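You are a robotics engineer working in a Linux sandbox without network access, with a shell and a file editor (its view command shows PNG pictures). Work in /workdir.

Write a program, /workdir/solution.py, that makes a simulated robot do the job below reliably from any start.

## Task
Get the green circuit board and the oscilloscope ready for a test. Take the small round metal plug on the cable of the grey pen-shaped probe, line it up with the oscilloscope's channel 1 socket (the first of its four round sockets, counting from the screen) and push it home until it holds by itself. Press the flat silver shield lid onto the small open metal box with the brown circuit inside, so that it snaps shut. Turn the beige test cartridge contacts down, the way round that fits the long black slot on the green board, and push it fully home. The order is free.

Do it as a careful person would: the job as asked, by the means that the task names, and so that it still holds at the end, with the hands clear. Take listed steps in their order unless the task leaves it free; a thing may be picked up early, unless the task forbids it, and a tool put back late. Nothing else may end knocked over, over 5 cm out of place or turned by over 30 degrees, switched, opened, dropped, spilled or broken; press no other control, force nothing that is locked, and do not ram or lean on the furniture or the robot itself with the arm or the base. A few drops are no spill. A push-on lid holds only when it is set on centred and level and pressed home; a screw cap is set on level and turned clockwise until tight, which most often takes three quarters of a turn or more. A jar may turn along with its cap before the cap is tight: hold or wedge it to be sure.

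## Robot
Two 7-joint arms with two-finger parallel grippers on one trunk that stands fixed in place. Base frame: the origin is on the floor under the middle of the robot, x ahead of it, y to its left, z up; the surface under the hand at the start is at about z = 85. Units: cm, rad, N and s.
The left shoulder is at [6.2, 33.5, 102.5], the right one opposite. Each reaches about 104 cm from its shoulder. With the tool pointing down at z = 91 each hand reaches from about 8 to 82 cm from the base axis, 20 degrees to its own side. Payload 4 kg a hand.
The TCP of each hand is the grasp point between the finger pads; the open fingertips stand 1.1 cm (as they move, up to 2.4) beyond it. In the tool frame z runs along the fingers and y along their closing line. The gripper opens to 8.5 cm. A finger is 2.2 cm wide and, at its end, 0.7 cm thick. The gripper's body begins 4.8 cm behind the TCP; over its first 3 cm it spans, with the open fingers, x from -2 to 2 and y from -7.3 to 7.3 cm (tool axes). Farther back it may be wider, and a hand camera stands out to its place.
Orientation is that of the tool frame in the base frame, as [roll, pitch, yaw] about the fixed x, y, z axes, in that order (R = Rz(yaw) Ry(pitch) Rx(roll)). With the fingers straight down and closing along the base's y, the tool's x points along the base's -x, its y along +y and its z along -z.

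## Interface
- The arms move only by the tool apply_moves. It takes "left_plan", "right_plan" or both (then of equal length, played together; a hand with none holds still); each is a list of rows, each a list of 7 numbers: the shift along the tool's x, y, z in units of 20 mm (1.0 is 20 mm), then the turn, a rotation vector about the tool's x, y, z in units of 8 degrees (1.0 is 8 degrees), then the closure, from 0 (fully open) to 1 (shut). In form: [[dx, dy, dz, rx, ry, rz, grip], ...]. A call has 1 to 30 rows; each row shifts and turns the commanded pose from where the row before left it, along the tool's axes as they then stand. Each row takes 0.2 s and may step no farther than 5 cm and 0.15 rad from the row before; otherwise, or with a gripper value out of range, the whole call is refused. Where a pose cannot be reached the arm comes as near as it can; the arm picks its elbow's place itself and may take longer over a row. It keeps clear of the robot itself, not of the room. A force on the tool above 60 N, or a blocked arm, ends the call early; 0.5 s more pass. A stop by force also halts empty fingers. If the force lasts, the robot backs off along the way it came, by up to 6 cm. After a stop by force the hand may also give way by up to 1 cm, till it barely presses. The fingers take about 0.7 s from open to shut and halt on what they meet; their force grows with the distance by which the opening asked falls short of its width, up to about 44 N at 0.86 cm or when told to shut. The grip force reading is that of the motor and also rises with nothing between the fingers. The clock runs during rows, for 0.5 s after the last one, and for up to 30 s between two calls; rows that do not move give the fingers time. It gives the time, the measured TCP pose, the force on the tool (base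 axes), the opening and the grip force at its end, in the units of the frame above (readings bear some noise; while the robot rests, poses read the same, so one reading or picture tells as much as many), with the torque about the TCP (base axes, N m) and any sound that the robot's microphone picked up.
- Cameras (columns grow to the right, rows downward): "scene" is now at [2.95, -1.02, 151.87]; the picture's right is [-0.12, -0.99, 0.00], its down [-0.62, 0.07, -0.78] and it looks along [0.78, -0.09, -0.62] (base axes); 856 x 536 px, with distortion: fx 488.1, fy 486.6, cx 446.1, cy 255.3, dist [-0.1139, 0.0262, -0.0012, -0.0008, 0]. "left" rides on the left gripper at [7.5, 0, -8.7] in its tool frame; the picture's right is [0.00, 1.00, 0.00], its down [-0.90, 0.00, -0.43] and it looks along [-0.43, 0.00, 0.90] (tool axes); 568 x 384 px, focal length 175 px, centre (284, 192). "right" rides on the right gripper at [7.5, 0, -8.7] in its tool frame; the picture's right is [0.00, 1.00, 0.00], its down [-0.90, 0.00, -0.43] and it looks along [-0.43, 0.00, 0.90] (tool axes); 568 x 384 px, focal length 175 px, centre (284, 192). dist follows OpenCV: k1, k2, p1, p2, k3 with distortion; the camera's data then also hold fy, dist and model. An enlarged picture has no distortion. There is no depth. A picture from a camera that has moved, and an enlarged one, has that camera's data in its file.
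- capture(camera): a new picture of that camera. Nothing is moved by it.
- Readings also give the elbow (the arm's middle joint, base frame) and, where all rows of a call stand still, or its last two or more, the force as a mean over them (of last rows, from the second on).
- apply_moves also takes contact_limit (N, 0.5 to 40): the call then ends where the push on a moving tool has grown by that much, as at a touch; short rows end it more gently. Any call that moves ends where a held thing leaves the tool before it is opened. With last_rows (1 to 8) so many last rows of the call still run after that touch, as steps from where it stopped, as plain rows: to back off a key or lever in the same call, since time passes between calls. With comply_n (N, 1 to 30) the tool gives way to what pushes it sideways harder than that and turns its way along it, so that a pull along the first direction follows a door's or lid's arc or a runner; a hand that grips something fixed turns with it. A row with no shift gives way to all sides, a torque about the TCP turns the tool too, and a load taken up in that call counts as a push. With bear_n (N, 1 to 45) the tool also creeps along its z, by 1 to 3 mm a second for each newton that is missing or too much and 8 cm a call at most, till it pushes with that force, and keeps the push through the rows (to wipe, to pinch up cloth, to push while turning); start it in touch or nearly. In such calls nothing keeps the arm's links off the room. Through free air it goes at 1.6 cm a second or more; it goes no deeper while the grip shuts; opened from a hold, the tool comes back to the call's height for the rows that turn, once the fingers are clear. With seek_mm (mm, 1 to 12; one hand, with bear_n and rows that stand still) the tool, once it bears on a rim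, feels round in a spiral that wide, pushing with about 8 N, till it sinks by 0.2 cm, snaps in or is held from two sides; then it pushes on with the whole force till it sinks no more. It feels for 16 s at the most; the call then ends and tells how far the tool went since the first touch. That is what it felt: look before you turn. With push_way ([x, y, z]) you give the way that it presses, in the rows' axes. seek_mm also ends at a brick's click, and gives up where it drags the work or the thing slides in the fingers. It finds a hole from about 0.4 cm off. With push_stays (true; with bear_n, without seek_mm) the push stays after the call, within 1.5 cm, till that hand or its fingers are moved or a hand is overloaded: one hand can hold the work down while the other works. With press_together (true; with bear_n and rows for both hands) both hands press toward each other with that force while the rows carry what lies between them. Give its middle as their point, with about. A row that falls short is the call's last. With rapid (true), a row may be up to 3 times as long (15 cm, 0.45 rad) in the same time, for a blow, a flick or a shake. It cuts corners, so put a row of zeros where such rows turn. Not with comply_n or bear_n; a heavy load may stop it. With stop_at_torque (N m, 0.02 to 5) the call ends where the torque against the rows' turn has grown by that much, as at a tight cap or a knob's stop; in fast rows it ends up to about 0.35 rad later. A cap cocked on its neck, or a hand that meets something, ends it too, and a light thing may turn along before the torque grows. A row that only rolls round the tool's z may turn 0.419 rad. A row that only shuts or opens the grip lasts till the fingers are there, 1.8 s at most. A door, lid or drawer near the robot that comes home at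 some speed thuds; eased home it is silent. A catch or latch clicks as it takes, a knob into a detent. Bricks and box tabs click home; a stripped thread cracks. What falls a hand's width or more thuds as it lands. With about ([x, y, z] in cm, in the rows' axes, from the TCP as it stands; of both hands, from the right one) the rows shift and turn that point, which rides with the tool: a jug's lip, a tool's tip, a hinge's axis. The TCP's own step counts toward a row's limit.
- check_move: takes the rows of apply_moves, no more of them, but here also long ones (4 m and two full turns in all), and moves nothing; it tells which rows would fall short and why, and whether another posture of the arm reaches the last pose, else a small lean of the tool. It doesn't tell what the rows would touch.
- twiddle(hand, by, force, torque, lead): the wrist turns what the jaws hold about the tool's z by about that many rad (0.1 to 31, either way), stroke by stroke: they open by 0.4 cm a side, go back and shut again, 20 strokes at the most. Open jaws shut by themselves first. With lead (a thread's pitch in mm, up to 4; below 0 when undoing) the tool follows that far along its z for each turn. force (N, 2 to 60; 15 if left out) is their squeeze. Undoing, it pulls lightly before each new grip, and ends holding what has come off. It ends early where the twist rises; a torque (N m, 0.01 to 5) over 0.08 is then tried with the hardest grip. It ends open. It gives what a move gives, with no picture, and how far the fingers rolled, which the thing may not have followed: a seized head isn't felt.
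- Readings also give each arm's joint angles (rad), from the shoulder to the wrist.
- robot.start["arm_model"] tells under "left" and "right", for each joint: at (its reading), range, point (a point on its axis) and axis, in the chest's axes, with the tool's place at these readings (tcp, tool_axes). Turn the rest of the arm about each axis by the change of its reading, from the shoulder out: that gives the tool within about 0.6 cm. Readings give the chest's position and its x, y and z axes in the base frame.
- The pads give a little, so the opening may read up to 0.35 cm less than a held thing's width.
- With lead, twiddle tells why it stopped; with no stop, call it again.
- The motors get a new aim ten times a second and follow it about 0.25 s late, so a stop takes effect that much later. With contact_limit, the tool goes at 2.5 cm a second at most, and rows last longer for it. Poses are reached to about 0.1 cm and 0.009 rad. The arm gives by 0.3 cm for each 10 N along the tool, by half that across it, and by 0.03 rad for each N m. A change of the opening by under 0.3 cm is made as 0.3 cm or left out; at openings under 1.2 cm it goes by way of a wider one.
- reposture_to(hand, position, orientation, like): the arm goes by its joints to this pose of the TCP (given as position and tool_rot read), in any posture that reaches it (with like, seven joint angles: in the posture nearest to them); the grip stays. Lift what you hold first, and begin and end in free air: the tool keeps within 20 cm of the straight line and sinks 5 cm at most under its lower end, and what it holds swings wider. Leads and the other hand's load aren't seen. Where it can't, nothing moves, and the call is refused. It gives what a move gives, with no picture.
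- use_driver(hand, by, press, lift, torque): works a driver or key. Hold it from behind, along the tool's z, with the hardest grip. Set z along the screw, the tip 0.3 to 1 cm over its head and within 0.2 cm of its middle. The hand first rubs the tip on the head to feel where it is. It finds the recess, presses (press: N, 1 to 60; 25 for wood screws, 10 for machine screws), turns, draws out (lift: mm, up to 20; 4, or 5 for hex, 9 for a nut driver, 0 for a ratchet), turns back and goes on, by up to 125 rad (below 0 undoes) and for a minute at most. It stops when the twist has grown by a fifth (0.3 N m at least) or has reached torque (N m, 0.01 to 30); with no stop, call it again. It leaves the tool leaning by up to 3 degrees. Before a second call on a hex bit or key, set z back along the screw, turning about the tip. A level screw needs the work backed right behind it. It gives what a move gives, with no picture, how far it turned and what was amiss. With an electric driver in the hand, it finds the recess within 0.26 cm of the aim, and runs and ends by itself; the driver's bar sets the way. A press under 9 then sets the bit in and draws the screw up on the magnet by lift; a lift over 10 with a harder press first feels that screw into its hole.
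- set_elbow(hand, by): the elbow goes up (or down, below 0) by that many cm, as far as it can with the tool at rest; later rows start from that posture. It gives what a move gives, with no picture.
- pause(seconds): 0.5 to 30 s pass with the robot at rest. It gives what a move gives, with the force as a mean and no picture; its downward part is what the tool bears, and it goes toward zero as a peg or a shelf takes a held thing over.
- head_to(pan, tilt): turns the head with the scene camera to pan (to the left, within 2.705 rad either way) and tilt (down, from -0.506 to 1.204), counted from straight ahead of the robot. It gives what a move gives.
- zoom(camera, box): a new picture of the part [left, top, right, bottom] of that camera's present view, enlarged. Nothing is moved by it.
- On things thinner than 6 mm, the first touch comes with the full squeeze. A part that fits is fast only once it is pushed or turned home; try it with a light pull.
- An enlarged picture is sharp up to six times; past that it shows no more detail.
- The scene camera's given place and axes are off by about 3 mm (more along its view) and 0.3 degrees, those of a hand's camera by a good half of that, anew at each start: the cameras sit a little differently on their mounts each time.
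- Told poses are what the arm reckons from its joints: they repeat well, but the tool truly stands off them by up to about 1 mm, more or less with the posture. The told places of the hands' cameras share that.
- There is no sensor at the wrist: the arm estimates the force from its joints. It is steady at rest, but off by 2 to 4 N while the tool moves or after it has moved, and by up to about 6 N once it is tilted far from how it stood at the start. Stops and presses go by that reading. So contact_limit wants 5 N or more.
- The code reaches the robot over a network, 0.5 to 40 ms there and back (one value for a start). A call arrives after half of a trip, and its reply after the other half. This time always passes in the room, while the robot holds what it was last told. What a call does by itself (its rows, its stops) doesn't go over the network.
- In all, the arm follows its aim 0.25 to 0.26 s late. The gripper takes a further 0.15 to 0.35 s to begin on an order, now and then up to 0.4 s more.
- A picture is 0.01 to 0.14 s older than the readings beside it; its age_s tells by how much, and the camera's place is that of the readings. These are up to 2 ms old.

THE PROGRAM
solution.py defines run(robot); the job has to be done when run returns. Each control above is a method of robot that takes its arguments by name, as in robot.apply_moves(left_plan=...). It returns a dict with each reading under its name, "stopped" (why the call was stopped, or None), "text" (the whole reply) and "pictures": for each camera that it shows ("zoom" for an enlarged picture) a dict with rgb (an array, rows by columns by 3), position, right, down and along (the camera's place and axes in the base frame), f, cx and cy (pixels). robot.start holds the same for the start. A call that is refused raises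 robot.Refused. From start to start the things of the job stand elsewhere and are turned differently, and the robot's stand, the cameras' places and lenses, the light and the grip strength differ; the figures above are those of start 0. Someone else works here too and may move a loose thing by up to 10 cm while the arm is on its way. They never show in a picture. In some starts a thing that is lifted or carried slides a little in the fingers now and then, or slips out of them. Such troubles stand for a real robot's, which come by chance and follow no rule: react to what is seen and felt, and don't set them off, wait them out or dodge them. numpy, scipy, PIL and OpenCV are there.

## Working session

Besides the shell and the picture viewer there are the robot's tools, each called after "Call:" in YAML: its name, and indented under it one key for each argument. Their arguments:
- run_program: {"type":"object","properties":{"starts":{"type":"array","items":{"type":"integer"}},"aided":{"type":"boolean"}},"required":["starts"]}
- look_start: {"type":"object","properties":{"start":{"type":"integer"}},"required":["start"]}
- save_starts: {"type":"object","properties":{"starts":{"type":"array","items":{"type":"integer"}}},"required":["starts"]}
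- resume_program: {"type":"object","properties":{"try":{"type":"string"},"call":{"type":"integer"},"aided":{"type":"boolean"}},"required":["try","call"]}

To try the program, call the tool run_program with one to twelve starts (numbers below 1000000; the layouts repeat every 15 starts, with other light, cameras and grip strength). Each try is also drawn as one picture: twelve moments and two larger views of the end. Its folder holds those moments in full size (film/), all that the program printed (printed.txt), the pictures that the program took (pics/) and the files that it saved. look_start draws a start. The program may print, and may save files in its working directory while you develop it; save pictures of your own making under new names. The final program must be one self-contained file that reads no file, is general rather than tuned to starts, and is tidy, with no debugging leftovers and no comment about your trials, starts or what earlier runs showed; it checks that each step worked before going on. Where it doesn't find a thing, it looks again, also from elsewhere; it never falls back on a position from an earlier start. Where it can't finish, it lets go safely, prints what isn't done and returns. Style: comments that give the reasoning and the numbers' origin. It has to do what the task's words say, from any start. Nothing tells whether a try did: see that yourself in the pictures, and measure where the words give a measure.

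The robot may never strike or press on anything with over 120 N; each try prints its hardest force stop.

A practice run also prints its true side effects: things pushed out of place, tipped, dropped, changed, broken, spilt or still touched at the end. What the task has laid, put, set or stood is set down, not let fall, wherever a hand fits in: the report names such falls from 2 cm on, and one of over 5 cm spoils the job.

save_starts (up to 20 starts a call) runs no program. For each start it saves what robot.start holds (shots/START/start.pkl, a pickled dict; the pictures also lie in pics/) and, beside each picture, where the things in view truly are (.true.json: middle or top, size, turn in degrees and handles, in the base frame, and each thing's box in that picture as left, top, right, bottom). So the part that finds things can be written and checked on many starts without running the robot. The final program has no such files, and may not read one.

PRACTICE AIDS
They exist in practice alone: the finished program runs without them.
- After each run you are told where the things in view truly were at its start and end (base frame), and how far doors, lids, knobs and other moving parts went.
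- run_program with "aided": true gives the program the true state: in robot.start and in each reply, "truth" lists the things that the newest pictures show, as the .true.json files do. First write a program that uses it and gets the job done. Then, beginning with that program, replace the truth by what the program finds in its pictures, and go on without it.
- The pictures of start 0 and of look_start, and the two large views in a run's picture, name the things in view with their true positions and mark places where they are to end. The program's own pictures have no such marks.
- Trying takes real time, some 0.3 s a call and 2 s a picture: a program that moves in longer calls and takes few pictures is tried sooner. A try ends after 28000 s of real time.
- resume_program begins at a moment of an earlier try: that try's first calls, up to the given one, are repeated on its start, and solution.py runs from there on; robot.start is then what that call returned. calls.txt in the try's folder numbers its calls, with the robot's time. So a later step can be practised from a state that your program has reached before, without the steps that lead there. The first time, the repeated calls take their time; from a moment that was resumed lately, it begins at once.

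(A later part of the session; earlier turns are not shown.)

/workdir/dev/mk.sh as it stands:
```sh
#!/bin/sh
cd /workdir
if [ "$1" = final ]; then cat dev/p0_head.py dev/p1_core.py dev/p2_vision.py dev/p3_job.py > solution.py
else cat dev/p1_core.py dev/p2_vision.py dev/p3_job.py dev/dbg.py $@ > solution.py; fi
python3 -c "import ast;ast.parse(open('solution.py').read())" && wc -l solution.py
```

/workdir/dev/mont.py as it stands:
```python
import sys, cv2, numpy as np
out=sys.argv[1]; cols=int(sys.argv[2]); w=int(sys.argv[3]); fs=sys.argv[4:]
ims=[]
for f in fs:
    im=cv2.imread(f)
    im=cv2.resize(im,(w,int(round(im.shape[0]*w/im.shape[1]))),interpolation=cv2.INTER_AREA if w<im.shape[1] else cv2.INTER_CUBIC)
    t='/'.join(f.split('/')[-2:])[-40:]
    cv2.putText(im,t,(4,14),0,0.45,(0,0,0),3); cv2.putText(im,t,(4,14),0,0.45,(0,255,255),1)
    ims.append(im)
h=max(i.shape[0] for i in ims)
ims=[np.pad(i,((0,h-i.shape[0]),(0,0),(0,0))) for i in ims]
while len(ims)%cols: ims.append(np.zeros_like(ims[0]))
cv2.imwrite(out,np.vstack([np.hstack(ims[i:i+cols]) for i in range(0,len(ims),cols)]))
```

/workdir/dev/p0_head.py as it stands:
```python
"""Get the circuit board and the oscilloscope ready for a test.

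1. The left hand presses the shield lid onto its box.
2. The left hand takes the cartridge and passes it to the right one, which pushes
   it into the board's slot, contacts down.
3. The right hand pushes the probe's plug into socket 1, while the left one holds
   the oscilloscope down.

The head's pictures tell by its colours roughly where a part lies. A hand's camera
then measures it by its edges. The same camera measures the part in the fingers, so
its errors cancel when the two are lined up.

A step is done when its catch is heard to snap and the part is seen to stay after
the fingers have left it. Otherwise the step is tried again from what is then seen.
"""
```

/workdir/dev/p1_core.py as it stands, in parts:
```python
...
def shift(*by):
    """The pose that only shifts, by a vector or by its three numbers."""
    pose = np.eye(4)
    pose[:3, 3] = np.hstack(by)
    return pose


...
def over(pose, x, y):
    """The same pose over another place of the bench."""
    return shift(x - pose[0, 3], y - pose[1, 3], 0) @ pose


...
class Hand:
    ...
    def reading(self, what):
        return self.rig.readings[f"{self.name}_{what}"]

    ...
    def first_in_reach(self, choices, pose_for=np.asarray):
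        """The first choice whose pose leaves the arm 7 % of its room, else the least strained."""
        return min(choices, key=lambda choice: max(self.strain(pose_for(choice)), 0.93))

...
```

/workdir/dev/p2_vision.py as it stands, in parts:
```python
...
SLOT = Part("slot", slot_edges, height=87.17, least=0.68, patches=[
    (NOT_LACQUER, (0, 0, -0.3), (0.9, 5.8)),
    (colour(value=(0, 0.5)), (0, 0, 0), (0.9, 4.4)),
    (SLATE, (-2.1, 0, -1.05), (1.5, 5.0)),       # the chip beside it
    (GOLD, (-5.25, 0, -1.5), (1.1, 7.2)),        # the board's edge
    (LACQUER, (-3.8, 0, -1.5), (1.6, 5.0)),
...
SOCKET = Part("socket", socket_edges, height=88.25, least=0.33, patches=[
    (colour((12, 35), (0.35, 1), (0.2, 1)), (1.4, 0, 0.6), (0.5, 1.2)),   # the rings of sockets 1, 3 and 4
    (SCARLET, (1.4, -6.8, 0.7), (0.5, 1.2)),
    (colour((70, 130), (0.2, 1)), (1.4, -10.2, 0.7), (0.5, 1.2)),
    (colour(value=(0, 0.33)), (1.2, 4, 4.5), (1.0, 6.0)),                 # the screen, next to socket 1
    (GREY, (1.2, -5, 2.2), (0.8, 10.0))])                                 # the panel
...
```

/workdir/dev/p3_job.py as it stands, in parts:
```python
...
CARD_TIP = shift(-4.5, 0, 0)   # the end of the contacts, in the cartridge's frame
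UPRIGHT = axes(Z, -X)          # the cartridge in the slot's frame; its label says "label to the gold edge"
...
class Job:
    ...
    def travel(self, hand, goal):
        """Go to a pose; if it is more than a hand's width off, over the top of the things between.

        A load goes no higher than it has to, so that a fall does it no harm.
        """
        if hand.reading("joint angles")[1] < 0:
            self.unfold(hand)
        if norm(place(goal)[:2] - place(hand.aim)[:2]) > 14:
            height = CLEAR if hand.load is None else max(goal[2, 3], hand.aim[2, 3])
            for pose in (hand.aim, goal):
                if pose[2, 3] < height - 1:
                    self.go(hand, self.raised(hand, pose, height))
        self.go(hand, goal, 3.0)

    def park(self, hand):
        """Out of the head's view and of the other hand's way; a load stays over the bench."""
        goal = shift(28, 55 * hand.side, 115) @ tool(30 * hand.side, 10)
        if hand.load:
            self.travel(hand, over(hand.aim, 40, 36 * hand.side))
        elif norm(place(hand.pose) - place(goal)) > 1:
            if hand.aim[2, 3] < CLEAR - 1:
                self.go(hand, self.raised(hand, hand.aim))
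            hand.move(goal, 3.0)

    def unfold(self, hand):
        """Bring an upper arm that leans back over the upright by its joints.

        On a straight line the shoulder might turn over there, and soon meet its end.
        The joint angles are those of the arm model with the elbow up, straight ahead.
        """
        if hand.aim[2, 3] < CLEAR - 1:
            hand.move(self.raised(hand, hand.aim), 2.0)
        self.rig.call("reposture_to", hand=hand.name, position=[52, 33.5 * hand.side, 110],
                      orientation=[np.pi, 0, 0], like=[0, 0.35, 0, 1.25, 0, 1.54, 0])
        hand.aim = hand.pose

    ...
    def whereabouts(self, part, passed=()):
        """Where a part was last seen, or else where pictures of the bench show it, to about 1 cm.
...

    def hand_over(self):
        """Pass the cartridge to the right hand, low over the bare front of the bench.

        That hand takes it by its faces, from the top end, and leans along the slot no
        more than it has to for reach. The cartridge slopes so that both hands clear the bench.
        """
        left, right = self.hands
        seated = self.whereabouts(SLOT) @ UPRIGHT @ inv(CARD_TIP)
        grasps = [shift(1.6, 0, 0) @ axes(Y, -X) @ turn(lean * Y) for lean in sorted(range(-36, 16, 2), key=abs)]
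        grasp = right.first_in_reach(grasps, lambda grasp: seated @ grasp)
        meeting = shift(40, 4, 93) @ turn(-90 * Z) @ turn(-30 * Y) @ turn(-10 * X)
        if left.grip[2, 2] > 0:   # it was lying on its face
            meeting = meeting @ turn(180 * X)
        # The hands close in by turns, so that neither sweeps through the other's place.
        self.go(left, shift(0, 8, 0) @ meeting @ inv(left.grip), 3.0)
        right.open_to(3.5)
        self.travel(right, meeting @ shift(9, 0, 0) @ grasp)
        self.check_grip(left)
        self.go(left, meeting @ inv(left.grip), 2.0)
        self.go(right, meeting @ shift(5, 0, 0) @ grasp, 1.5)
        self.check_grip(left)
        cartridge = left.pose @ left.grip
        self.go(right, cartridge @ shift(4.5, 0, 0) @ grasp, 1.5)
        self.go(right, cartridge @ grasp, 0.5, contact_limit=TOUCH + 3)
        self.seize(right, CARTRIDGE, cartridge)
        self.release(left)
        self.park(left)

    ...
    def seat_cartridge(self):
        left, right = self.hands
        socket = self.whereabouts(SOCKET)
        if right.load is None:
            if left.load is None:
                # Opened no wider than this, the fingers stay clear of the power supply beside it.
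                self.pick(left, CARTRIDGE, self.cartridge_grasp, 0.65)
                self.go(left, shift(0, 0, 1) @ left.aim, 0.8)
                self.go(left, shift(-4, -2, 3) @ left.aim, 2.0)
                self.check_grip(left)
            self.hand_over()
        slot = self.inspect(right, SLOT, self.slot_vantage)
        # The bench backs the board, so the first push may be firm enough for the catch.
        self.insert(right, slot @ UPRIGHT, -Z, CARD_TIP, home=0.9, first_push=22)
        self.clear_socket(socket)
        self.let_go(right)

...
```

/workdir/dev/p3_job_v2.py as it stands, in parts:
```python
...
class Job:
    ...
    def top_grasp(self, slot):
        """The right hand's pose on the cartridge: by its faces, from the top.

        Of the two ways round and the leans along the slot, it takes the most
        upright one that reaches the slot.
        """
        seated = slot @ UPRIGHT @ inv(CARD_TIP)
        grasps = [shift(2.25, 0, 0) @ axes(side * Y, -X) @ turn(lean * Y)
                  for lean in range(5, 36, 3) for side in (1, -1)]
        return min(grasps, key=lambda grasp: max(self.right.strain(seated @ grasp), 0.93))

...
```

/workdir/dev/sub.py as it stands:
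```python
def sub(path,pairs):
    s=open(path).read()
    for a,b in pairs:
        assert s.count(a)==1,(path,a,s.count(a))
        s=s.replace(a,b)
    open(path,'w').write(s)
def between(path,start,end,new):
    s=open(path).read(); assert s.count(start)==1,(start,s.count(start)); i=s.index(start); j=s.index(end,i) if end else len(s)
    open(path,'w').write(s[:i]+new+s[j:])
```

```bash
cd /workdir; awk '/STAGED/{p=1} p' runs/035_start71/log.txt | cut -c1-200 | head -30; tail -2 runs/035_start71/log.txt; echo; awk '/STAGED/{p=1} p' runs/035_start84/log.txt | cut -c1-170 | head -12; ls runs/035_start71/film runs/035_start84/film; python3 dev/mont.py view/m.png 3 520 $(ls runs/035_start71/film/* | sed -n '3,6p') $(ls runs/035_start84/film/* | sed -n '3,4p')
```

```text
 58.4 #38 STAGED DROP ('plug', 2) [ 55.08 -15.05  97.01]
 59.5   call 39   ['heard: thud']
 60.6 #40 Trouble: staged drop.
 68.2 locate plug v8 [ 56.99 -16.27  85.73  32.     1.  ] [0.84 0.75 0.75 0.9  0.83 0.82]
 68.2 measure plug v9 [ 57.07 -16.19  85.78  31.57   9.03] match [0.91 0.91 0.88 0.88]
 74.5 measure plug v10 [ 57.07 -16.22  85.71  31.47   8.97] match [0.64 0.64 0.61 0.61]
 80.4   call 53 STOP stopped in row 5 (right hand): the force on the tool changed by as much as was asked; the  []
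 82.6 seize plug call 55 opening 1.56 grip 30.4 F [ 0.8  0.1 -0.4] tcp z 88.41 in tool [ 0.03 -0.06  2.73]
 82.6 LAY DOWN plug
 89.7   call 58 STOP stopped in row 15 (right hand): the force on the tool changed by as much as was asked; the []
 95.8   call 61 STOP stopped in row 7 (right hand): the arm was blocked (upper arm on something outside); the c []
 95.8 #61 Trouble: stopped in row 7 (right hand): the arm was blocked (upper arm on something outside); the commanded pose is now the measur
101.6 locate plug v11 [37.06 -4.78 85.73 90.    1.  ] [0.97 0.93 0.89 0.97 0.93 0.89]
101.6 measure plug v12 [37.09 -4.87 85.81 89.53  0.  ] match [0.73 0.73 0.7  0.7 ]
107.9   call 68 STOP stopped in row 7 (right hand): the arm was blocked (upper arm on something outside); the c []
107.9 #68 Trouble: stopped in row 7 (right hand): the arm was blocked (upper arm on something outside); the commanded pose is now the measur
113.5 locate plug v13 [37.09 -4.87 85.73 90.    1.  ] [0.96 0.93 0.88 0.96 0.93 0.88]
113.5 measure plug v14 [37.06 -4.85 86.06 89.72 10.02] match [0.76 0.73 0.73 0.7 ]
119.0 measure plug v15 [37.03 -4.73 86.   89.75  9.96] match [0.67 0.64 0.64 0.55]
125.7   call 80 STOP stopped in row 9 (right hand): the force on the tool changed by as much as was asked; the  []
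127.9 seize plug call 82 opening 1.52 grip 29.7 F [1.3 0.  0.8] tcp z 87.88 in tool [-0.02  0.    1.9 ]
127.9 LAY DOWN plug
133.4   call 85 STOP stopped in row 13 (right hand): the force on the tool changed by as much as was asked; the []
138.6   call 88 STOP stopped in row 8 (right hand): the arm was blocked (upper arm on something outside); the c []
138.6 #88 Trouble: stopped in row 8 (right hand): the arm was blocked (upper arm on something outside); the commanded pose is now the measur
155.2 locate socket head [90.3  10.9  88.25  0.    1.  ] [0.84]
158.8 locate plug head [37.03 -5.01 85.73 92.    1.  ] [0.9  0.9  0.9  0.91 0.91 0.9 ]
172.3 locate plug v16 [37.03 -5.11 85.73 90.    1.  ] [0.97 0.94 0.89 0.97 0.94 0.89]
172.3 measure plug v17 [37.04 -5.15 85.82 89.83  0.  ] match [0.76 0.76 0.73 0.64]
178.6   call 110 STOP stopped in row 8 (right hand): the arm was blocked (upper arm on something outside); the c []
312.8 most turned shoulder left 3 [ 19. -16.  49.  96.  12.  84.   0.]
312.8 most turned shoulder right 193 [ -37.   86. -157.  124. -128.  -96.  163.]

 87.7 #53 STAGED DROP ('cartR', 1) [59.29 -1.26 95.79]
 89.9 #55 Trouble: staged drop.
105.1 unfold left [-90.  -8. -34.  94.  -9.  84.  26.] [-1. 20. -0. 72. -0. 88.  1.] 4.7 s
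109.2 locate cartridge v9 None [0.41 0.41 0.4  0.75 0.76 0.77]
109.2 measure cartridge v10 None match [0.38 0.37 0.31 0.29]
130.4 locate cartridge head None [0.52 0.52 0.52 0.67 0.68 0.68]
145.7 locate cartridge head None [0.52 0.52 0.52 0.67 0.68 0.68]
160.6 unfold left [-16. -10.  26.  96.   2.  83.  12.] [-1. 20.  0. 72.  0. 88.  1.] 14.9 s
179.8 unfold right [ -1. -11.  37.  96.   5.  83.   8.] [-0. 20.  1. 72. -0. 88.  1.] 2.6 s
195.2 locate cartridge head None [0.36 0.36 0.36 0.66 0.67 0.67]
195.2 #120 Trouble: the cartridge is nowhere to be seen.
211.7 locate cartridge head None [0.52 0.52 0.52 0.67 0.68 0.68]
runs/035_start71/film:
00_0s.png
01_20s.png
02_36s.png
03_60s.png
04_79s.png
05_98s.png
06_122s.png
07_147s.png
08_181s.png
09_225s.png
10_273s.png
11_313s.png

runs/035_start84/film:
00_0s.png
01_39s.png
02_74s.png
03_100s.png
04_146s.png
05_224s.png
06_323s.png
07_461s.png
08_639s.png
09_766s.png
10_897s.png
11_999s.png
```

View /workdir/view/m.png

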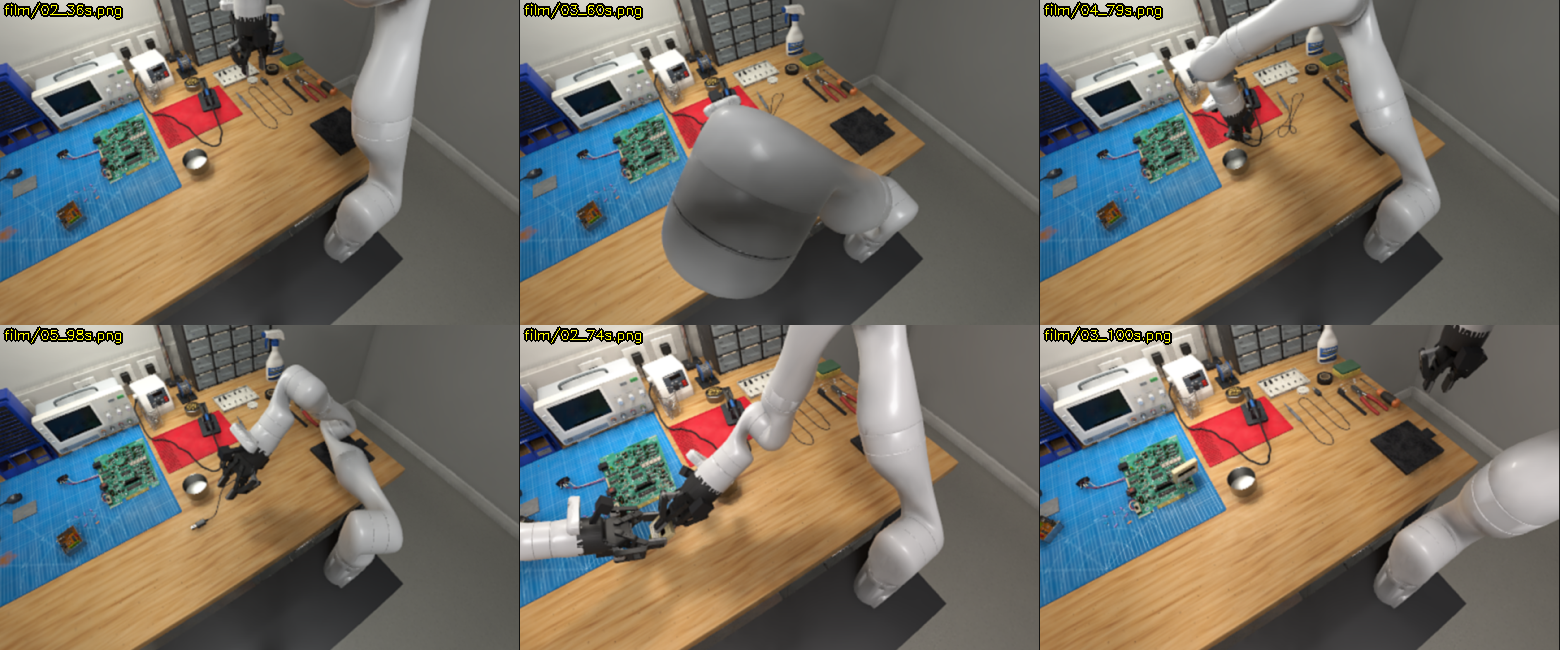

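```bash
cd /workdir; grep -h "most turned" runs/030_start*/log.txt | sort | cut -c1-110; echo; grep -h "unfold" runs/030_start92/log.txt runs/030_start94/log.txt| cut -c1-120; echo; grep "most turned shoulder right" runs/035_start*/log.txt runs/034_start70/log.txt| cut -c1-140
```

```text
219.0 most turned shoulder left 128 [-165.  -61. -134.   38.  -82.   56.   59.]
219.0 most turned shoulder right 117 [  75.   25.   62.  134. -174.   16.  148.]
221.1 most turned shoulder left 80 [-55.  50. -73. 107. -20.  55.  92.]
221.1 most turned shoulder right 156 [ 59.  45.  59.  68. -31.  46.  -9.]
222.7 most turned shoulder left 130 [-166.  -60. -139.   36.  -76.   55.   58.]
222.7 most turned shoulder left 78 [-49.  41. -58. 107. -34.  62. 106.]
222.7 most turned shoulder right 119 [  72.   21.   59.  133. -177.   13.  153.]
222.7 most turned shoulder right 154 [ 62.  52.  69.  60. -41.  54. -10.]
224.0 most turned shoulder left 50 [ 31.  39.  53.  64. -30.  90. -51.]
224.0 most turned shoulder right 120 [  72.   21.   58.  131. -177.    8.  153.]
227.8 most turned shoulder left 134 [-166.  -60. -138.   37.  -78.   55.   59.]
227.8 most turned shoulder right 121 [  71.   21.   58.  131. -177.    9.  154.]
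230.6 most turned shoulder left 50 [ 27.  32.  50.  74. -24.  85. -39.]
230.6 most turned shoulder right 121 [  74.   23.   61.  134. -176.   14.  151.]
230.8 most turned shoulder left 82 [-51.  42. -60. 107. -33.  61. 105.]
230.8 most turned shoulder right 124 [  86.   33.   68.  133. -175.   17.  139.]
234.8 most turned shoulder left 131 [-162.  -60. -140.   39.  -78.   50.   58.]
234.8 most turned shoulder right 118 [  54.   14.   45.  129. -145.    1.  131.]
256.2 most turned shoulder left 81 [-55.  52. -76. 106. -16.  54.  88.]
256.2 most turned shoulder right 124 [  72.   21.   59.  132. -176.   10.  153.]
286.8 most turned shoulder left 172 [-166.  -60. -140.   38.  -77.   54.   59.]
286.8 most turned shoulder right 159 [  72.   21.   59.  132. -177.   10.  153.]
289.9 most turned shoulder left 71 [-28.  45. -41. 117. -54.  46. 129.]
289.9 most turned shoulder right 119 [  74.   23.   60.  133. -175.   13.  150.]

 30.0 unfold left [-16.  -9.  26.  96.   2.  83.  12.] [-1. 20.  0. 72. -0. 88.  1.] 4.9 s
 99.2 unfold right [ -3. -11.  36.  96.   5.  83.   8.] [-1. 20.  0. 71.  0. 88.  1.] 2.4 s
 30.3 unfold left [-18.  -9.  25.  96.   2.  83.  12.] [ 0. 20.  1. 72. -0. 88.  1.] 5.0 s
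107.4 unfold right [ -8. -10.  33.  96.   4.  83.  10.] [-0. 21.  1. 71. -0. 89.  1.] 2.1 s
202.4 unfold left [-105.  -10.  -44.   94.  -12.   84.   31.] [-2. 21. -1. 71.  1. 88.  0.] 5.3 s

runs/035_start58/log.txt:206.1 most turned shoulder right 6 [ -2. -11.  36.  96.   5.  83.   8.]
runs/035_start59/log.txt:277.3 most turned shoulder right 121 [-54.  44. -79. 118. -25.  36. 175.]
runs/035_start60/log.txt:470.4 most turned shoulder right 270 [-26.  36. -75. 129. -72. -58.  63.]
runs/035_start64/log.txt:635.3 most turned shoulder right 366 [-81.  42. -77. 127. -61. -23.  96.]
runs/035_start68/log.txt:208.2 most turned shoulder right 6 [-17.  -9.  26.  96.   2.  83.  12.]
runs/035_start71/log.txt:312.8 most turned shoulder right 193 [ -37.   86. -157.  124. -128.  -96.  163.]
runs/035_start83/log.txt:206.3 most turned shoulder right 6 [-11. -10.  30.  96.   3.  82.  10.]
runs/035_start84/log.txt:999.3 most turned shoulder right 60 [ -1. -11.  38.  96.   5.  83.   9.]
runs/035_start85/log.txt:260.9 most turned shoulder right 132 [-77.  44. -79. 134. -35. -20.  78.]
runs/035_start88/log.txt:208.8 most turned shoulder right 6 [  0. -12.  38.  96.   6.  83.   8.]
runs/034_start70/log.txt:182.9 most turned shoulder right 56 [ -94.   99. -118.  116. -110.  -65.  175.]
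```

```bash
cd /workdir; cat > /tmp/e.py <<'E'
exec(open('dev/sub.py').read())
sub('dev/p3_job.py', [
("""        if hand.reading("joint angles")[1] < 0:
            self.unfold(hand)
""", """        angles = np.degrees(hand.reading("joint angles"))
        leans_back, wrung = angles[1] < 0, abs(angles[[2, 4]]).max() > 90
        if leans_back or (wrung and hand.load is None):
            self.unfold(hand)
"""),
("""        \"\"\"Out of the head's view and of the other hand's way; a load stays over the bench.\"\"\"
""", """        \"\"\"Out of the head's view and of the other hand's way.

        A load stays over the bench, high enough to pass over the standing cartridge.
        \"\"\"
"""),
("""            self.travel(hand, over(hand.aim, 40, 36 * hand.side))
""", """            high = shift(0, 0, max(98 - hand.aim[2, 3], 0)) @ hand.aim
            self.travel(hand, hand.first_in_reach([over(high, x, 36 * hand.side) for x in range(40, 61, 4)]))
"""),
("""        \"\"\"Bring an upper arm that leans back over the upright by its joints.

        On a straight line the shoulder might turn over there, and soon meet its end.
""", """        \"\"\"Bring an arm that leans back or is wrung into a plain posture, by its joints.

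        On a straight line it might turn over, and then meet a joint's end or drop its elbow.
"""),
("    def hand_over(self):", "    def hand_over(self, slot):"),
("        seated = self.whereabouts(SLOT) @ UPRIGHT @ inv(CARD_TIP)", "        seated = slot @ UPRIGHT @ inv(CARD_TIP)"),
("""        left, right = self.hands
        socket = self.whereabouts(SOCKET)
        if right.load is None:
""", """        left, right = self.hands
        socket, slot = self.whereabouts(SOCKET), self.whereabouts(SLOT)
        if right.load is None:
"""),
("            self.hand_over()", "            self.hand_over(slot)"),
])
E
python3 /tmp/e.py; sh dev/mk.sh dev/inj5.py; awk 'length>120' dev/p[0-3]_*[a-z].py | wc -l
```

```text
1560 solution.py
0
```

Call:
run_program:
  starts: [71,56,70,61,62,63,80,67]

```text
start 71: the program ran to its end; ended at 217 s after 152 calls; force stops 0; side effects: none; picture: runs/036_start71/film.png
truly, at the start (base frame, cm): probe plug middle [71.3, -49.0, 85.7], turned -90.0 degrees; oscilloscope middle [96.7, 12.8, 94.3], turned -90.0 degrees; modulator box middle [52.2, 29.8, 86.4], turned 14.0 degrees; circuit board middle [69.8, 8.7, 86.3], turned -89.0 degrees; scrap tin middle [48.5, -9.0, 87.0], turned -90.0 degrees
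truly, at the end (base frame, cm): probe plug middle [88.8, 10.9, 88.4], turned -91.0 degrees; oscilloscope middle [96.9, 12.9, 94.3], turned -89.0 degrees; modulator box middle [52.2, 29.8, 86.4], turned 14.0 degrees; circuit board middle [69.8, 8.7, 86.3], turned -89.0 degrees; frequency button middle [91.1, 27.0, 98.4], slid to -0.0 (shut 0.0, open 0.2); peak volts button middle [91.1, 27.0, 96.4], slid to -0.0 (shut 0.0, open 0.2); trace up button middle [91.1, 27.0, 94.4], slid to -0.0 (shut 0.0, open 0.2); auto button middle [91.5, 2.7, 99.2], slid to -0.0 (shut 0.0, open 0.2); volts knob middle [90.8, 6.1, 94.0], turned to 0.0 degrees (shut 0.0, open 270.0); trace down button middle [91.1, 27.0, 92.4], slid to -0.0 (shut 0.0, open 0.2); board power switch middle [59.6, 16.2, 87.3], slid to 0.0 (shut 0.0, open 0.5); run stop button middle [91.5, -0.7, 99.2], slid to -0.0 (shut 0.0, open 0.2); timebase knob middle [90.9, 2.3, 94.0], turned to 0.0 degrees (shut 0.0, open 270.0); wire middle [74.2, 22.9, 85.4]; wire middle [74.9, 22.7, 85.4]; wire middle [74.5, 23.1, 85.4]
truly, parts that move: channel switch slides from 0 (shut) to 4 (open) mm: 0 at the start, 0 to 0 on the way, 0 at the end; temperature dial turns from 0 (shut) to 270 (open) degrees: 0 at the start, 0 to 0 on the way, 0 at the end; trigger level knob turns from 0 (shut) to 270 (open) degrees: 135 at the start, 135 to 135 on the way, 135 at the end; reset button slides from 0 (shut) to 2 (open) mm: -0 at the start, -0 to -0 on the way, -0 at the end; board power switch slides from 0 (shut) to 5 (open) mm: 0 at the start, 0 to 0 on the way, 0 at the end; timebase knob turns from 0 (shut) to 270 (open) degrees: 0 at the start, 0 to 0 on the way, 0 at the end; volts knob turns from 0 (shut) to 270 (open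) degrees: 0 at the start, 0 to 0 on the way, 0 at the end; auto button slides from 0 (shut) to 2 (open) mm: -0 at the start, -0 to -0 on the way, -0 at the end
 57.2 #38 STAGED DROP ('plug', 2) [ 55.09 -15.07  97.08]
 59.5 #40 Trouble: staged drop.
 85.9 #54 Trouble: the right hand cannot reach [ 56. -15.  88.].
177.0 #117 Trouble: the plug did not snap home.
211.2 #148 result True

start 56: the program ran to its end; ended at 198 s after 130 calls; force stops 0; side effects: none; picture: runs/036_start56/film.png
truly, at the start (base frame, cm): probe plug middle [71.3, -49.0, 85.7], turned -90.0 degrees; oscilloscope middle [96.7, 12.8, 94.3], turned -90.0 degrees; modulator box middle [52.2, 29.8, 86.4], turned 14.0 degrees; circuit board middle [69.8, 8.7, 86.3], turned -89.0 degrees; scrap tin middle [48.5, -9.0, 87.0], turned -90.0 degrees
truly, at the end (base frame, cm): probe plug middle [88.9, 10.9, 88.3], turned 8.0 degrees; oscilloscope middle [96.9, 12.9, 94.3], turned -89.0 degrees; modulator box middle [52.2, 29.8, 86.4], turned 14.0 degrees; circuit board middle [69.8, 8.7, 86.3], turned -89.0 degrees; frequency button middle [91.1, 27.0, 98.4], slid to -0.0 (shut 0.0, open 0.2); peak volts button middle [91.1, 27.0, 96.4], slid to -0.0 (shut 0.0, open 0.2); trace up button middle [91.1, 27.0, 94.4], slid to -0.0 (shut 0.0, open 0.2); auto button middle [91.5, 2.7, 99.2], slid to -0.0 (shut 0.0, open 0.2); volts knob middle [90.9, 6.1, 94.0], turned to 0.0 degrees (shut 0.0, open 270.0); board power switch middle [59.6, 16.2, 87.3], slid to 0.0 (shut 0.0, open 0.5); run stop button middle [91.6, -0.7, 99.2], slid to -0.0 (shut 0.0, open 0.2); timebase knob middle [90.9, 2.3, 94.0], turned to 0.0 degrees (shut 0.0, open 270.0); reset button middle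 [59.7, 1.2, 86.7], slid to -0.0 (shut 0.0, open 0.2); wire middle [74.2, 22.9, 85.4]; wire middle [74.9, 22.7, 85.4]; wire middle [74.5, 23.1, 85.4]
truly, parts that move: board power switch slides from 0 (shut) to 5 (open) mm: 0 at the start, 0 to 0 on the way, 0 at the end; channel switch slides from 0 (shut) to 4 (open) mm: 0 at the start, 0 to 0 on the way, 0 at the end; temperature dial turns from 0 (shut) to 270 (open) degrees: 0 at the start, 0 to 0 on the way, 0 at the end; trigger level knob turns from 0 (shut) to 270 (open) degrees: 135 at the start, 135 to 135 on the way, 135 at the end; run stop button slides from 0 (shut) to 2 (open) mm: -0 at the start, -0 to -0 on the way, -0 at the end; reset button slides from 0 (shut) to 2 (open) mm: -0 at the start, -0 to -0 on the way, -0 at the end; top tool unit drawer slides from 0 (shut) to 465 (open) mm: 0 at the start, 0 to 0 on the way, 0 at the end; volts knob turns from 0 (shut) to 270 (open) degrees: 0 at the start, 0 to 0 on the way, 0 at the end
 57.0 #38 STAGED DROP ('plug', 2) [ 55.08 -14.8   96.96]
 59.2 #40 Trouble: staged drop.
 93.1 #58 Trouble: the right hand missed the plug.
191.1 #126 result True

start 70: the program ran to its end; ended at 171 s after 113 calls; force stops 0; side effects: none; picture: runs/036_start70/film.png
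truly, at the start (base frame, cm): probe plug middle [71.3, -49.0, 85.7], turned -90.0 degrees; oscilloscope middle [96.7, 12.8, 94.3], turned -90.0 degrees; modulator box middle [63.7, 36.0, 86.4], turned 104.0 degrees; circuit board middle [66.7, 10.6, 86.3], turned -90.0 degrees; scrap tin middle [48.5, -9.0, 87.0], turned -90.0 degrees
truly, at the end (base frame, cm): probe plug middle [88.8, 10.9, 88.3], turned -90.0 degrees; oscilloscope middle [96.8, 12.9, 94.3], turned -89.0 degrees; modulator box middle [63.7, 36.0, 86.4], turned 104.0 degrees; circuit board middle [66.7, 10.6, 86.3], turned -90.0 degrees; frequency button middle [91.1, 27.0, 98.4], slid to -0.0 (shut 0.0, open 0.2); peak volts button middle [91.1, 27.0, 96.4], slid to -0.0 (shut 0.0, open 0.2); auto button middle [91.4, 2.7, 99.2], slid to -0.0 (shut 0.0, open 0.2); volts knob middle [90.8, 6.1, 94.0], turned to 0.0 degrees (shut 0.0, open 270.0); run stop button middle [91.4, -0.7, 99.2], slid to -0.0 (shut 0.0, open 0.2); timebase knob middle [90.8, 2.3, 94.0], turned to 0.0 degrees (shut 0.0, open 270.0); board power switch middle [56.6, 18.3, 87.3], slid to 0.0 (shut 0.0, open 0.5); reset button middle [56.5, 3.3, 86.7], slid to -0.0 (shut 0.0, open 0.2); wire middle [72.0, 24.5, 85.4]; wire middle [71.4, 24.7, 85.4]; wire middle [71.6, 24.9, 85.4]; pulled capacitor middle [60.0, 22.5, 85.5], turned -154.0 degrees
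truly, parts that move: board power switch slides from 0 (shut) to 5 (open) mm: 0 at the start, 0 to 0 on the way, 0 at the end; top tool unit drawer slides from 0 (shut) to 465 (open) mm: 0 at the start, 0 to 0 on the way, 0 at the end; reset button slides from 0 (shut) to 2 (open) mm: -0 at the start, -0 to -0 on the way, -0 at the end; temperature dial turns from 0 (shut) to 270 (open) degrees: 0 at the start, 0 to 0 on the way, 0 at the end; volts knob turns from 0 (shut) to 270 (open) degrees: 0 at the start, 0 to 0 on the way, 0 at the end; timebase knob turns from 0 (shut) to 270 (open) degrees: 0 at the start, 0 to 0 on the way, 0 at the end; auto button slides from 0 (shut) to 2 (open) mm: -0 at the start, -0 to -0 on the way, -0 at the end; run stop button slides from 0 (shut) to 2 (open) mm: -0 at the start, -0 to -0 on the way, -0 at the end
 56.1 #37 STAGED DROP ('plug', 1) [ 55.94 -42.92  97.01]
 58.3 #39 Trouble: staged drop.
164.2 #109 result True

start 61: the program ran to its end; ended at 72 s after 51 calls; force stops 0; side effects: none; picture: runs/036_start61/film.png
truly, at the start (base frame, cm): probe plug middle [71.3, -54.0, 85.7], turned -90.0 degrees; oscilloscope middle [96.7, 7.8, 94.3], turned -90.0 degrees; modulator box middle [52.3, 31.7, 86.4], turned 60.0 degrees; circuit board middle [66.7, 5.6, 86.3], turned -90.0 degrees; scrap tin middle [48.5, -14.0, 87.0], turned -90.0 degrees; reset button middle [56.5, -1.7, 86.7], slid to -0.0 (shut 0.0, open 0.2)
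truly, at the end (base frame, cm): probe plug middle [71.3, -54.0, 85.7], turned -90.0 degrees; oscilloscope middle [96.7, 7.8, 94.3], turned -90.0 degrees; modulator box middle [52.3, 31.7, 86.4], turned 60.0 degrees; circuit board middle [66.7, 5.6, 86.3], turned -90.0 degrees; shield lid middle [52.5, 31.6, 87.5], turned 60.0 degrees; channel switch middle [50.2, 33.1, 86.5], slid to 0.0 (shut 0.0, open 0.4); pulled capacitor middle [56.0, 19.9, 85.5], turned -56.0 degrees; pulled capacitor middle [57.8, 22.3, 85.5], turned -127.0 degrees; pulled capacitor middle [54.6, 16.8, 85.5], turned 105.0 degrees; pulled capacitor middle [60.2, 22.0, 85.5], turned -131.0 degrees; pulled capacitor middle [57.1, 17.3, 85.5], turned 129.0 degrees; board power switch middle [56.6, 13.3, 87.3], slid to 0.0 (shut 0.0, open 0.5); grid mat middle [68.0, 24.5, 85.1], turned -90.0 degrees; new carbon filter middle [34.0, -63.8, 85.6], turned 0.0 degrees; wire middle [71.3, 20.7, 85.4]; wire middle [71.4, 19.7, 85.4]
truly, parts that move: reset button slides from 0 (shut) to 2 (open) mm: -0 at the start, -0 to -0 on the way, -0 at the end; channel switch slides from 0 (shut) to 4 (open) mm: 0 at the start, 0 to 0 on the way, 0 at the end; board power switch slides from 0 (shut) to 5 (open) mm: 0 at the start, 0 to 0 on the way, 0 at the end; output button slides from 0 (shut) to 2 (open) mm: -0 at the start, -0 to -0 on the way, -0 at the end
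 66.2 #47 result True

start 62: the program ran to its end; ended at 73 s after 52 calls; force stops 0; side effects: none; picture: runs/036_start62/film.png
truly, at the start (base frame, cm): probe plug middle [71.3, -59.0, 85.7], turned -90.0 degrees; oscilloscope middle [96.7, 2.8, 94.3], turned -90.0 degrees; modulator box middle [63.5, 29.4, 86.4], turned -178.0 degrees; circuit board middle [66.7, 0.6, 86.3], turned -90.0 degrees; scrap tin middle [48.5, -19.0, 87.0], turned -90.0 degrees
truly, at the end (base frame, cm): probe plug middle [71.3, -59.0, 85.7], turned -90.0 degrees; oscilloscope middle [96.7, 2.8, 94.3], turned -90.0 degrees; modulator box middle [63.5, 29.4, 86.4], turned -178.0 degrees; circuit board middle [66.7, 0.6, 86.3], turned -90.0 degrees; shield lid middle [63.5, 29.7, 87.5], turned -178.0 degrees; channel switch middle [63.4, 27.0, 86.5], slid to 0.0 (shut 0.0, open 0.4); grid mat middle [68.0, 19.5, 85.1], turned -90.0 degrees; board power switch middle [56.6, 8.3, 87.3], slid to 0.0 (shut 0.0, open 0.5); wire middle [71.3, 15.7, 85.4]; power connector middle [75.7, 20.8, 86.2], turned 103.0 degrees; wire middle [71.4, 14.7, 85.4]; wire middle [71.6, 14.9, 85.4]; wire middle [72.0, 14.5, 85.4]; supply lead middle [69.7, 49.0, 85.5]; supply lead plug middle [79.5, 35.1, 86.1], turned 180.0 degrees; new carbon filter middle [34.0, -68.8, 85.6], turned 0.0 degrees
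truly, parts that move: channel switch slides from 0 (shut) to 4 (open) mm: 0 at the start, 0 to 0 on the way, 0 at the end; board power switch slides from 0 (shut) to 5 (open) mm: 0 at the start, 0 to 0 on the way, 0 at the end; output button slides from 0 (shut) to 2 (open) mm: -0 at the start, -0 to -0 on the way, -0 at the end
 66.7 #48 result True

start 63: the program ran to its end; ended at 141 s after 95 calls; force stops 0; side effects: none; picture: runs/036_start63/film.png
truly, at the start (base frame, cm): probe plug middle [71.3, -54.0, 85.7], turned -90.0 degrees; oscilloscope middle [96.7, 7.8, 94.3], turned -90.0 degrees; modulator box middle [48.9, 9.5, 86.4], turned 100.0 degrees; circuit board middle [66.7, 5.6, 86.3], turned -90.0 degrees; scrap tin middle [48.5, -14.0, 87.0], turned -90.0 degrees; reset button middle [56.5, -1.7, 86.7], slid to -0.0 (shut 0.0, open 0.2); board power switch middle [56.6, 13.3, 87.3], slid to 0.0 (shut 0.0, open 0.5); pulled capacitor middle [56.0, 19.9, 85.5], turned -56.0 degrees
truly, at the end (base frame, cm): probe plug middle [71.3, -54.0, 85.7], turned -90.0 degrees; oscilloscope middle [96.7, 7.8, 94.3], turned -90.0 degrees; modulator box middle [49.0, 9.5, 86.4], turned 100.0 degrees; circuit board middle [66.7, 5.6, 86.3], turned -90.0 degrees; shield lid middle [49.2, 9.6, 87.5], turned 100.0 degrees; board power switch middle [56.6, 13.3, 87.3], slid to 0.0 (shut 0.0, open 0.5); pulled capacitor middle [54.6, 16.8, 85.5], turned 105.0 degrees; pulled capacitor middle [57.1, 17.3, 85.5], turned 129.0 degrees; pulled capacitor middle [56.0, 19.9, 85.5], turned -56.0 degrees; reset button middle [56.5, -1.7, 86.7], slid to -0.0 (shut 0.0, open 0.2); pulled capacitor middle [60.0, 17.5, 85.5], turned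 -154.0 degrees; pulled capacitor middle [59.8, 19.8, 85.5], turned -178.0 degrees; scrap tin middle [48.5, -14.0, 87.0], turned -90.0 degrees; new carbon filter middle [34.0, -63.8, 85.6], turned 0.0 degrees; grid mat middle [68.0, 24.5, 85.1], turned -90.0 degrees; power connector middle [75.7, 25.8, 86.2], turned 103.0 degrees
truly, parts that move: reset button slides from 0 (shut) to 2 (open) mm: -0 at the start, -0 to -0 on the way, -0 at the end; board power switch slides from 0 (shut) to 5 (open) mm: 0 at the start, 0 to 0 on the way, 0 at the end; channel switch slides from 0 (shut) to 4 (open) mm: 0 at the start, 0 to 0 on the way, 0 at the end; output button slides from 0 (shut) to 2 (open) mm: -0 at the start, -0 to -0 on the way, -0 at the end; oscilloscope power button slides from 0 (shut) to 2 (open) mm: -0 at the start, -0 to -0 on the way, -0 at the end
 59.7 #38 Trouble: stopped in row 18 (left hand): the held thing left the tool; the commanded pose is now the measured one.
 94.4 #59 Trouble: stopped in row 13 (left hand): the held thing left the tool; the commanded pose is now the measured one.
135.5 #91 result True

start 80: the program ran to its end; ended at 70 s after 50 calls; force stops 0; side effects: none; picture: runs/036_start80/film.png
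truly, at the start (base frame, cm): probe plug middle [71.3, -59.0, 85.7], turned -90.0 degrees; oscilloscope middle [96.7, 2.8, 94.3], turned -90.0 degrees; modulator box middle [64.0, 28.6, 86.4], turned 46.0 degrees; circuit board middle [66.7, 0.6, 86.3], turned -90.0 degrees; scrap tin middle [48.5, -19.0, 87.0], turned -90.0 degrees
truly, at the end (base frame, cm): probe plug middle [71.3, -59.0, 85.7], turned -90.0 degrees; oscilloscope middle [96.7, 2.8, 94.3], turned -90.0 degrees; modulator box middle [64.0, 28.6, 86.4], turned 46.0 degrees; circuit board middle [66.7, 0.6, 86.3], turned -90.0 degrees; shield lid middle [64.2, 28.4, 87.5], turned 46.0 degrees; channel switch middle [62.4, 30.4, 86.5], slid to 0.0 (shut 0.0, open 0.4); grid mat middle [68.0, 19.5, 85.1], turned -90.0 degrees; board power switch middle [56.6, 8.3, 87.3], slid to 0.0 (shut 0.0, open 0.5); wire middle [71.3, 15.7, 85.4]; power connector middle [75.7, 20.8, 86.2], turned 103.0 degrees; wire middle [71.4, 14.7, 85.4]; wire middle [71.6, 14.9, 85.4]; wire middle [72.0, 14.5, 85.4]; supply lead plug middle [79.5, 35.1, 86.1], turned 180.0 degrees; supply lead middle [69.7, 49.0, 85.5]; new carbon filter middle [34.0, -68.8, 85.6], turned 0.0 degrees
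truly, parts that move: reset button slides from 0 (shut) to 2 (open) mm: -0 at the start, -0 to -0 on the way, -0 at the end; channel switch slides from 0 (shut) to 4 (open) mm: 0 at the start, 0 to 0 on the way, 0 at the end; board power switch slides from 0 (shut) to 5 (open) mm: 0 at the start, 0 to 0 on the way, 0 at the end; output button slides from 0 (shut) to 2 (open) mm: -0 at the start, -0 to -0 on the way, -0 at the end
 64.4 #46 result True

start 67: the program ran to its end; ended at 154 s after 102 calls; force stops 0; side effects: none; picture: runs/036_start67/film.png
truly, at the start (base frame, cm): probe plug middle [71.3, -54.0, 85.7], turned -90.0 degrees; oscilloscope middle [96.7, 7.8, 94.3], turned -90.0 degrees; modulator box middle [51.4, 37.1, 86.4], turned -51.0 degrees; circuit board middle [66.7, 5.6, 86.3], turned -90.0 degrees; scrap tin middle [48.5, -14.0, 87.0], turned -90.0 degrees
truly, at the end (base frame, cm): probe plug middle [71.3, -54.0, 85.7], turned -90.0 degrees; oscilloscope middle [96.7, 7.8, 94.3], turned -90.0 degrees; modulator box middle [51.4, 37.1, 86.4], turned -51.0 degrees; circuit board middle [66.7, 5.6, 86.3], turned -90.0 degrees; test cartridge middle [60.2, 4.8, 89.9], turned -90.0 degrees; board power switch middle [56.7, 13.4, 87.3], slid to 0.0 (shut 0.0, open 0.5); pulled capacitor middle [54.6, 16.8, 85.5], turned 105.0 degrees; pulled capacitor middle [57.1, 17.3, 85.5], turned 129.0 degrees; scrap tin middle [48.5, -14.0, 87.0], turned -90.0 degrees; pulled capacitor middle [60.0, 17.5, 85.5], turned -154.0 degrees; pulled capacitor middle [56.0, 19.9, 85.5], turned -56.0 degrees; pulled capacitor middle [59.8, 19.8, 85.5], turned -178.0 degrees; pulled capacitor middle [57.8, 22.3, 85.5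], turned -127.0 degrees; pulled capacitor middle [60.2, 22.0, 85.5], turned -131.0 degrees; iron cord middle [69.6, -16.9, 87.2]; wire middle [71.4, 19.7, 85.4]
truly, parts that move: channel switch slides from 0 (shut) to 4 (open) mm: 0 at the start, 0 to 0 on the way, 0 at the end; output button slides from 0 (shut) to 2 (open) mm: -0 at the start, -0 to -0 on the way, -0 at the end; voltage dial turns from 0 (shut) to 270 (open) degrees: 0 at the start, 0 to 0 on the way, 0 at the end; extractor switch turns from 0 (shut) to 24 (open) degrees: -0 at the start, -0 to -0 on the way, -0 at the end; board power switch slides from 0 (shut) to 5 (open) mm: 0 at the start, 0 to 0 on the way, 0 at the end; volts knob turns from 0 (shut) to 270 (open) degrees: 0 at the start, 0 to 0 on the way, 0 at the end; timebase knob turns from 0 (shut) to 270 (open) degrees: 0 at the start, 0 to 0 on the way, 0 at the end; reset button slides from 0 (shut) to 2 (open) mm: -0 at the start, -0 to -0 on the way, -0 at the end
 56.4 #36 STAGED DROP ('cartL', 1) [40.39 12.88 94.07]
 58.6 #38 Trouble: staged drop.
148.6 #98 result True
```

```bash
cd /workdir; sh dev/mk.sh final; for p in p1_core p2_vision p3_job; do cp dev/$p.py dev/${p}_v10.py; done; cp solution.py dev/final_v10.py; awk 'length>120' solution.py | wc -l; python3 -m pyflakes solution.py 2>&1 | head; grep -n -i -E "trial|start [0-9]|run [0-9]|debug|todo|open\(|pickle|truth|earlier" solution.py
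```

```text
1415 solution.py
0
python3.13: No module named pyflakes
```

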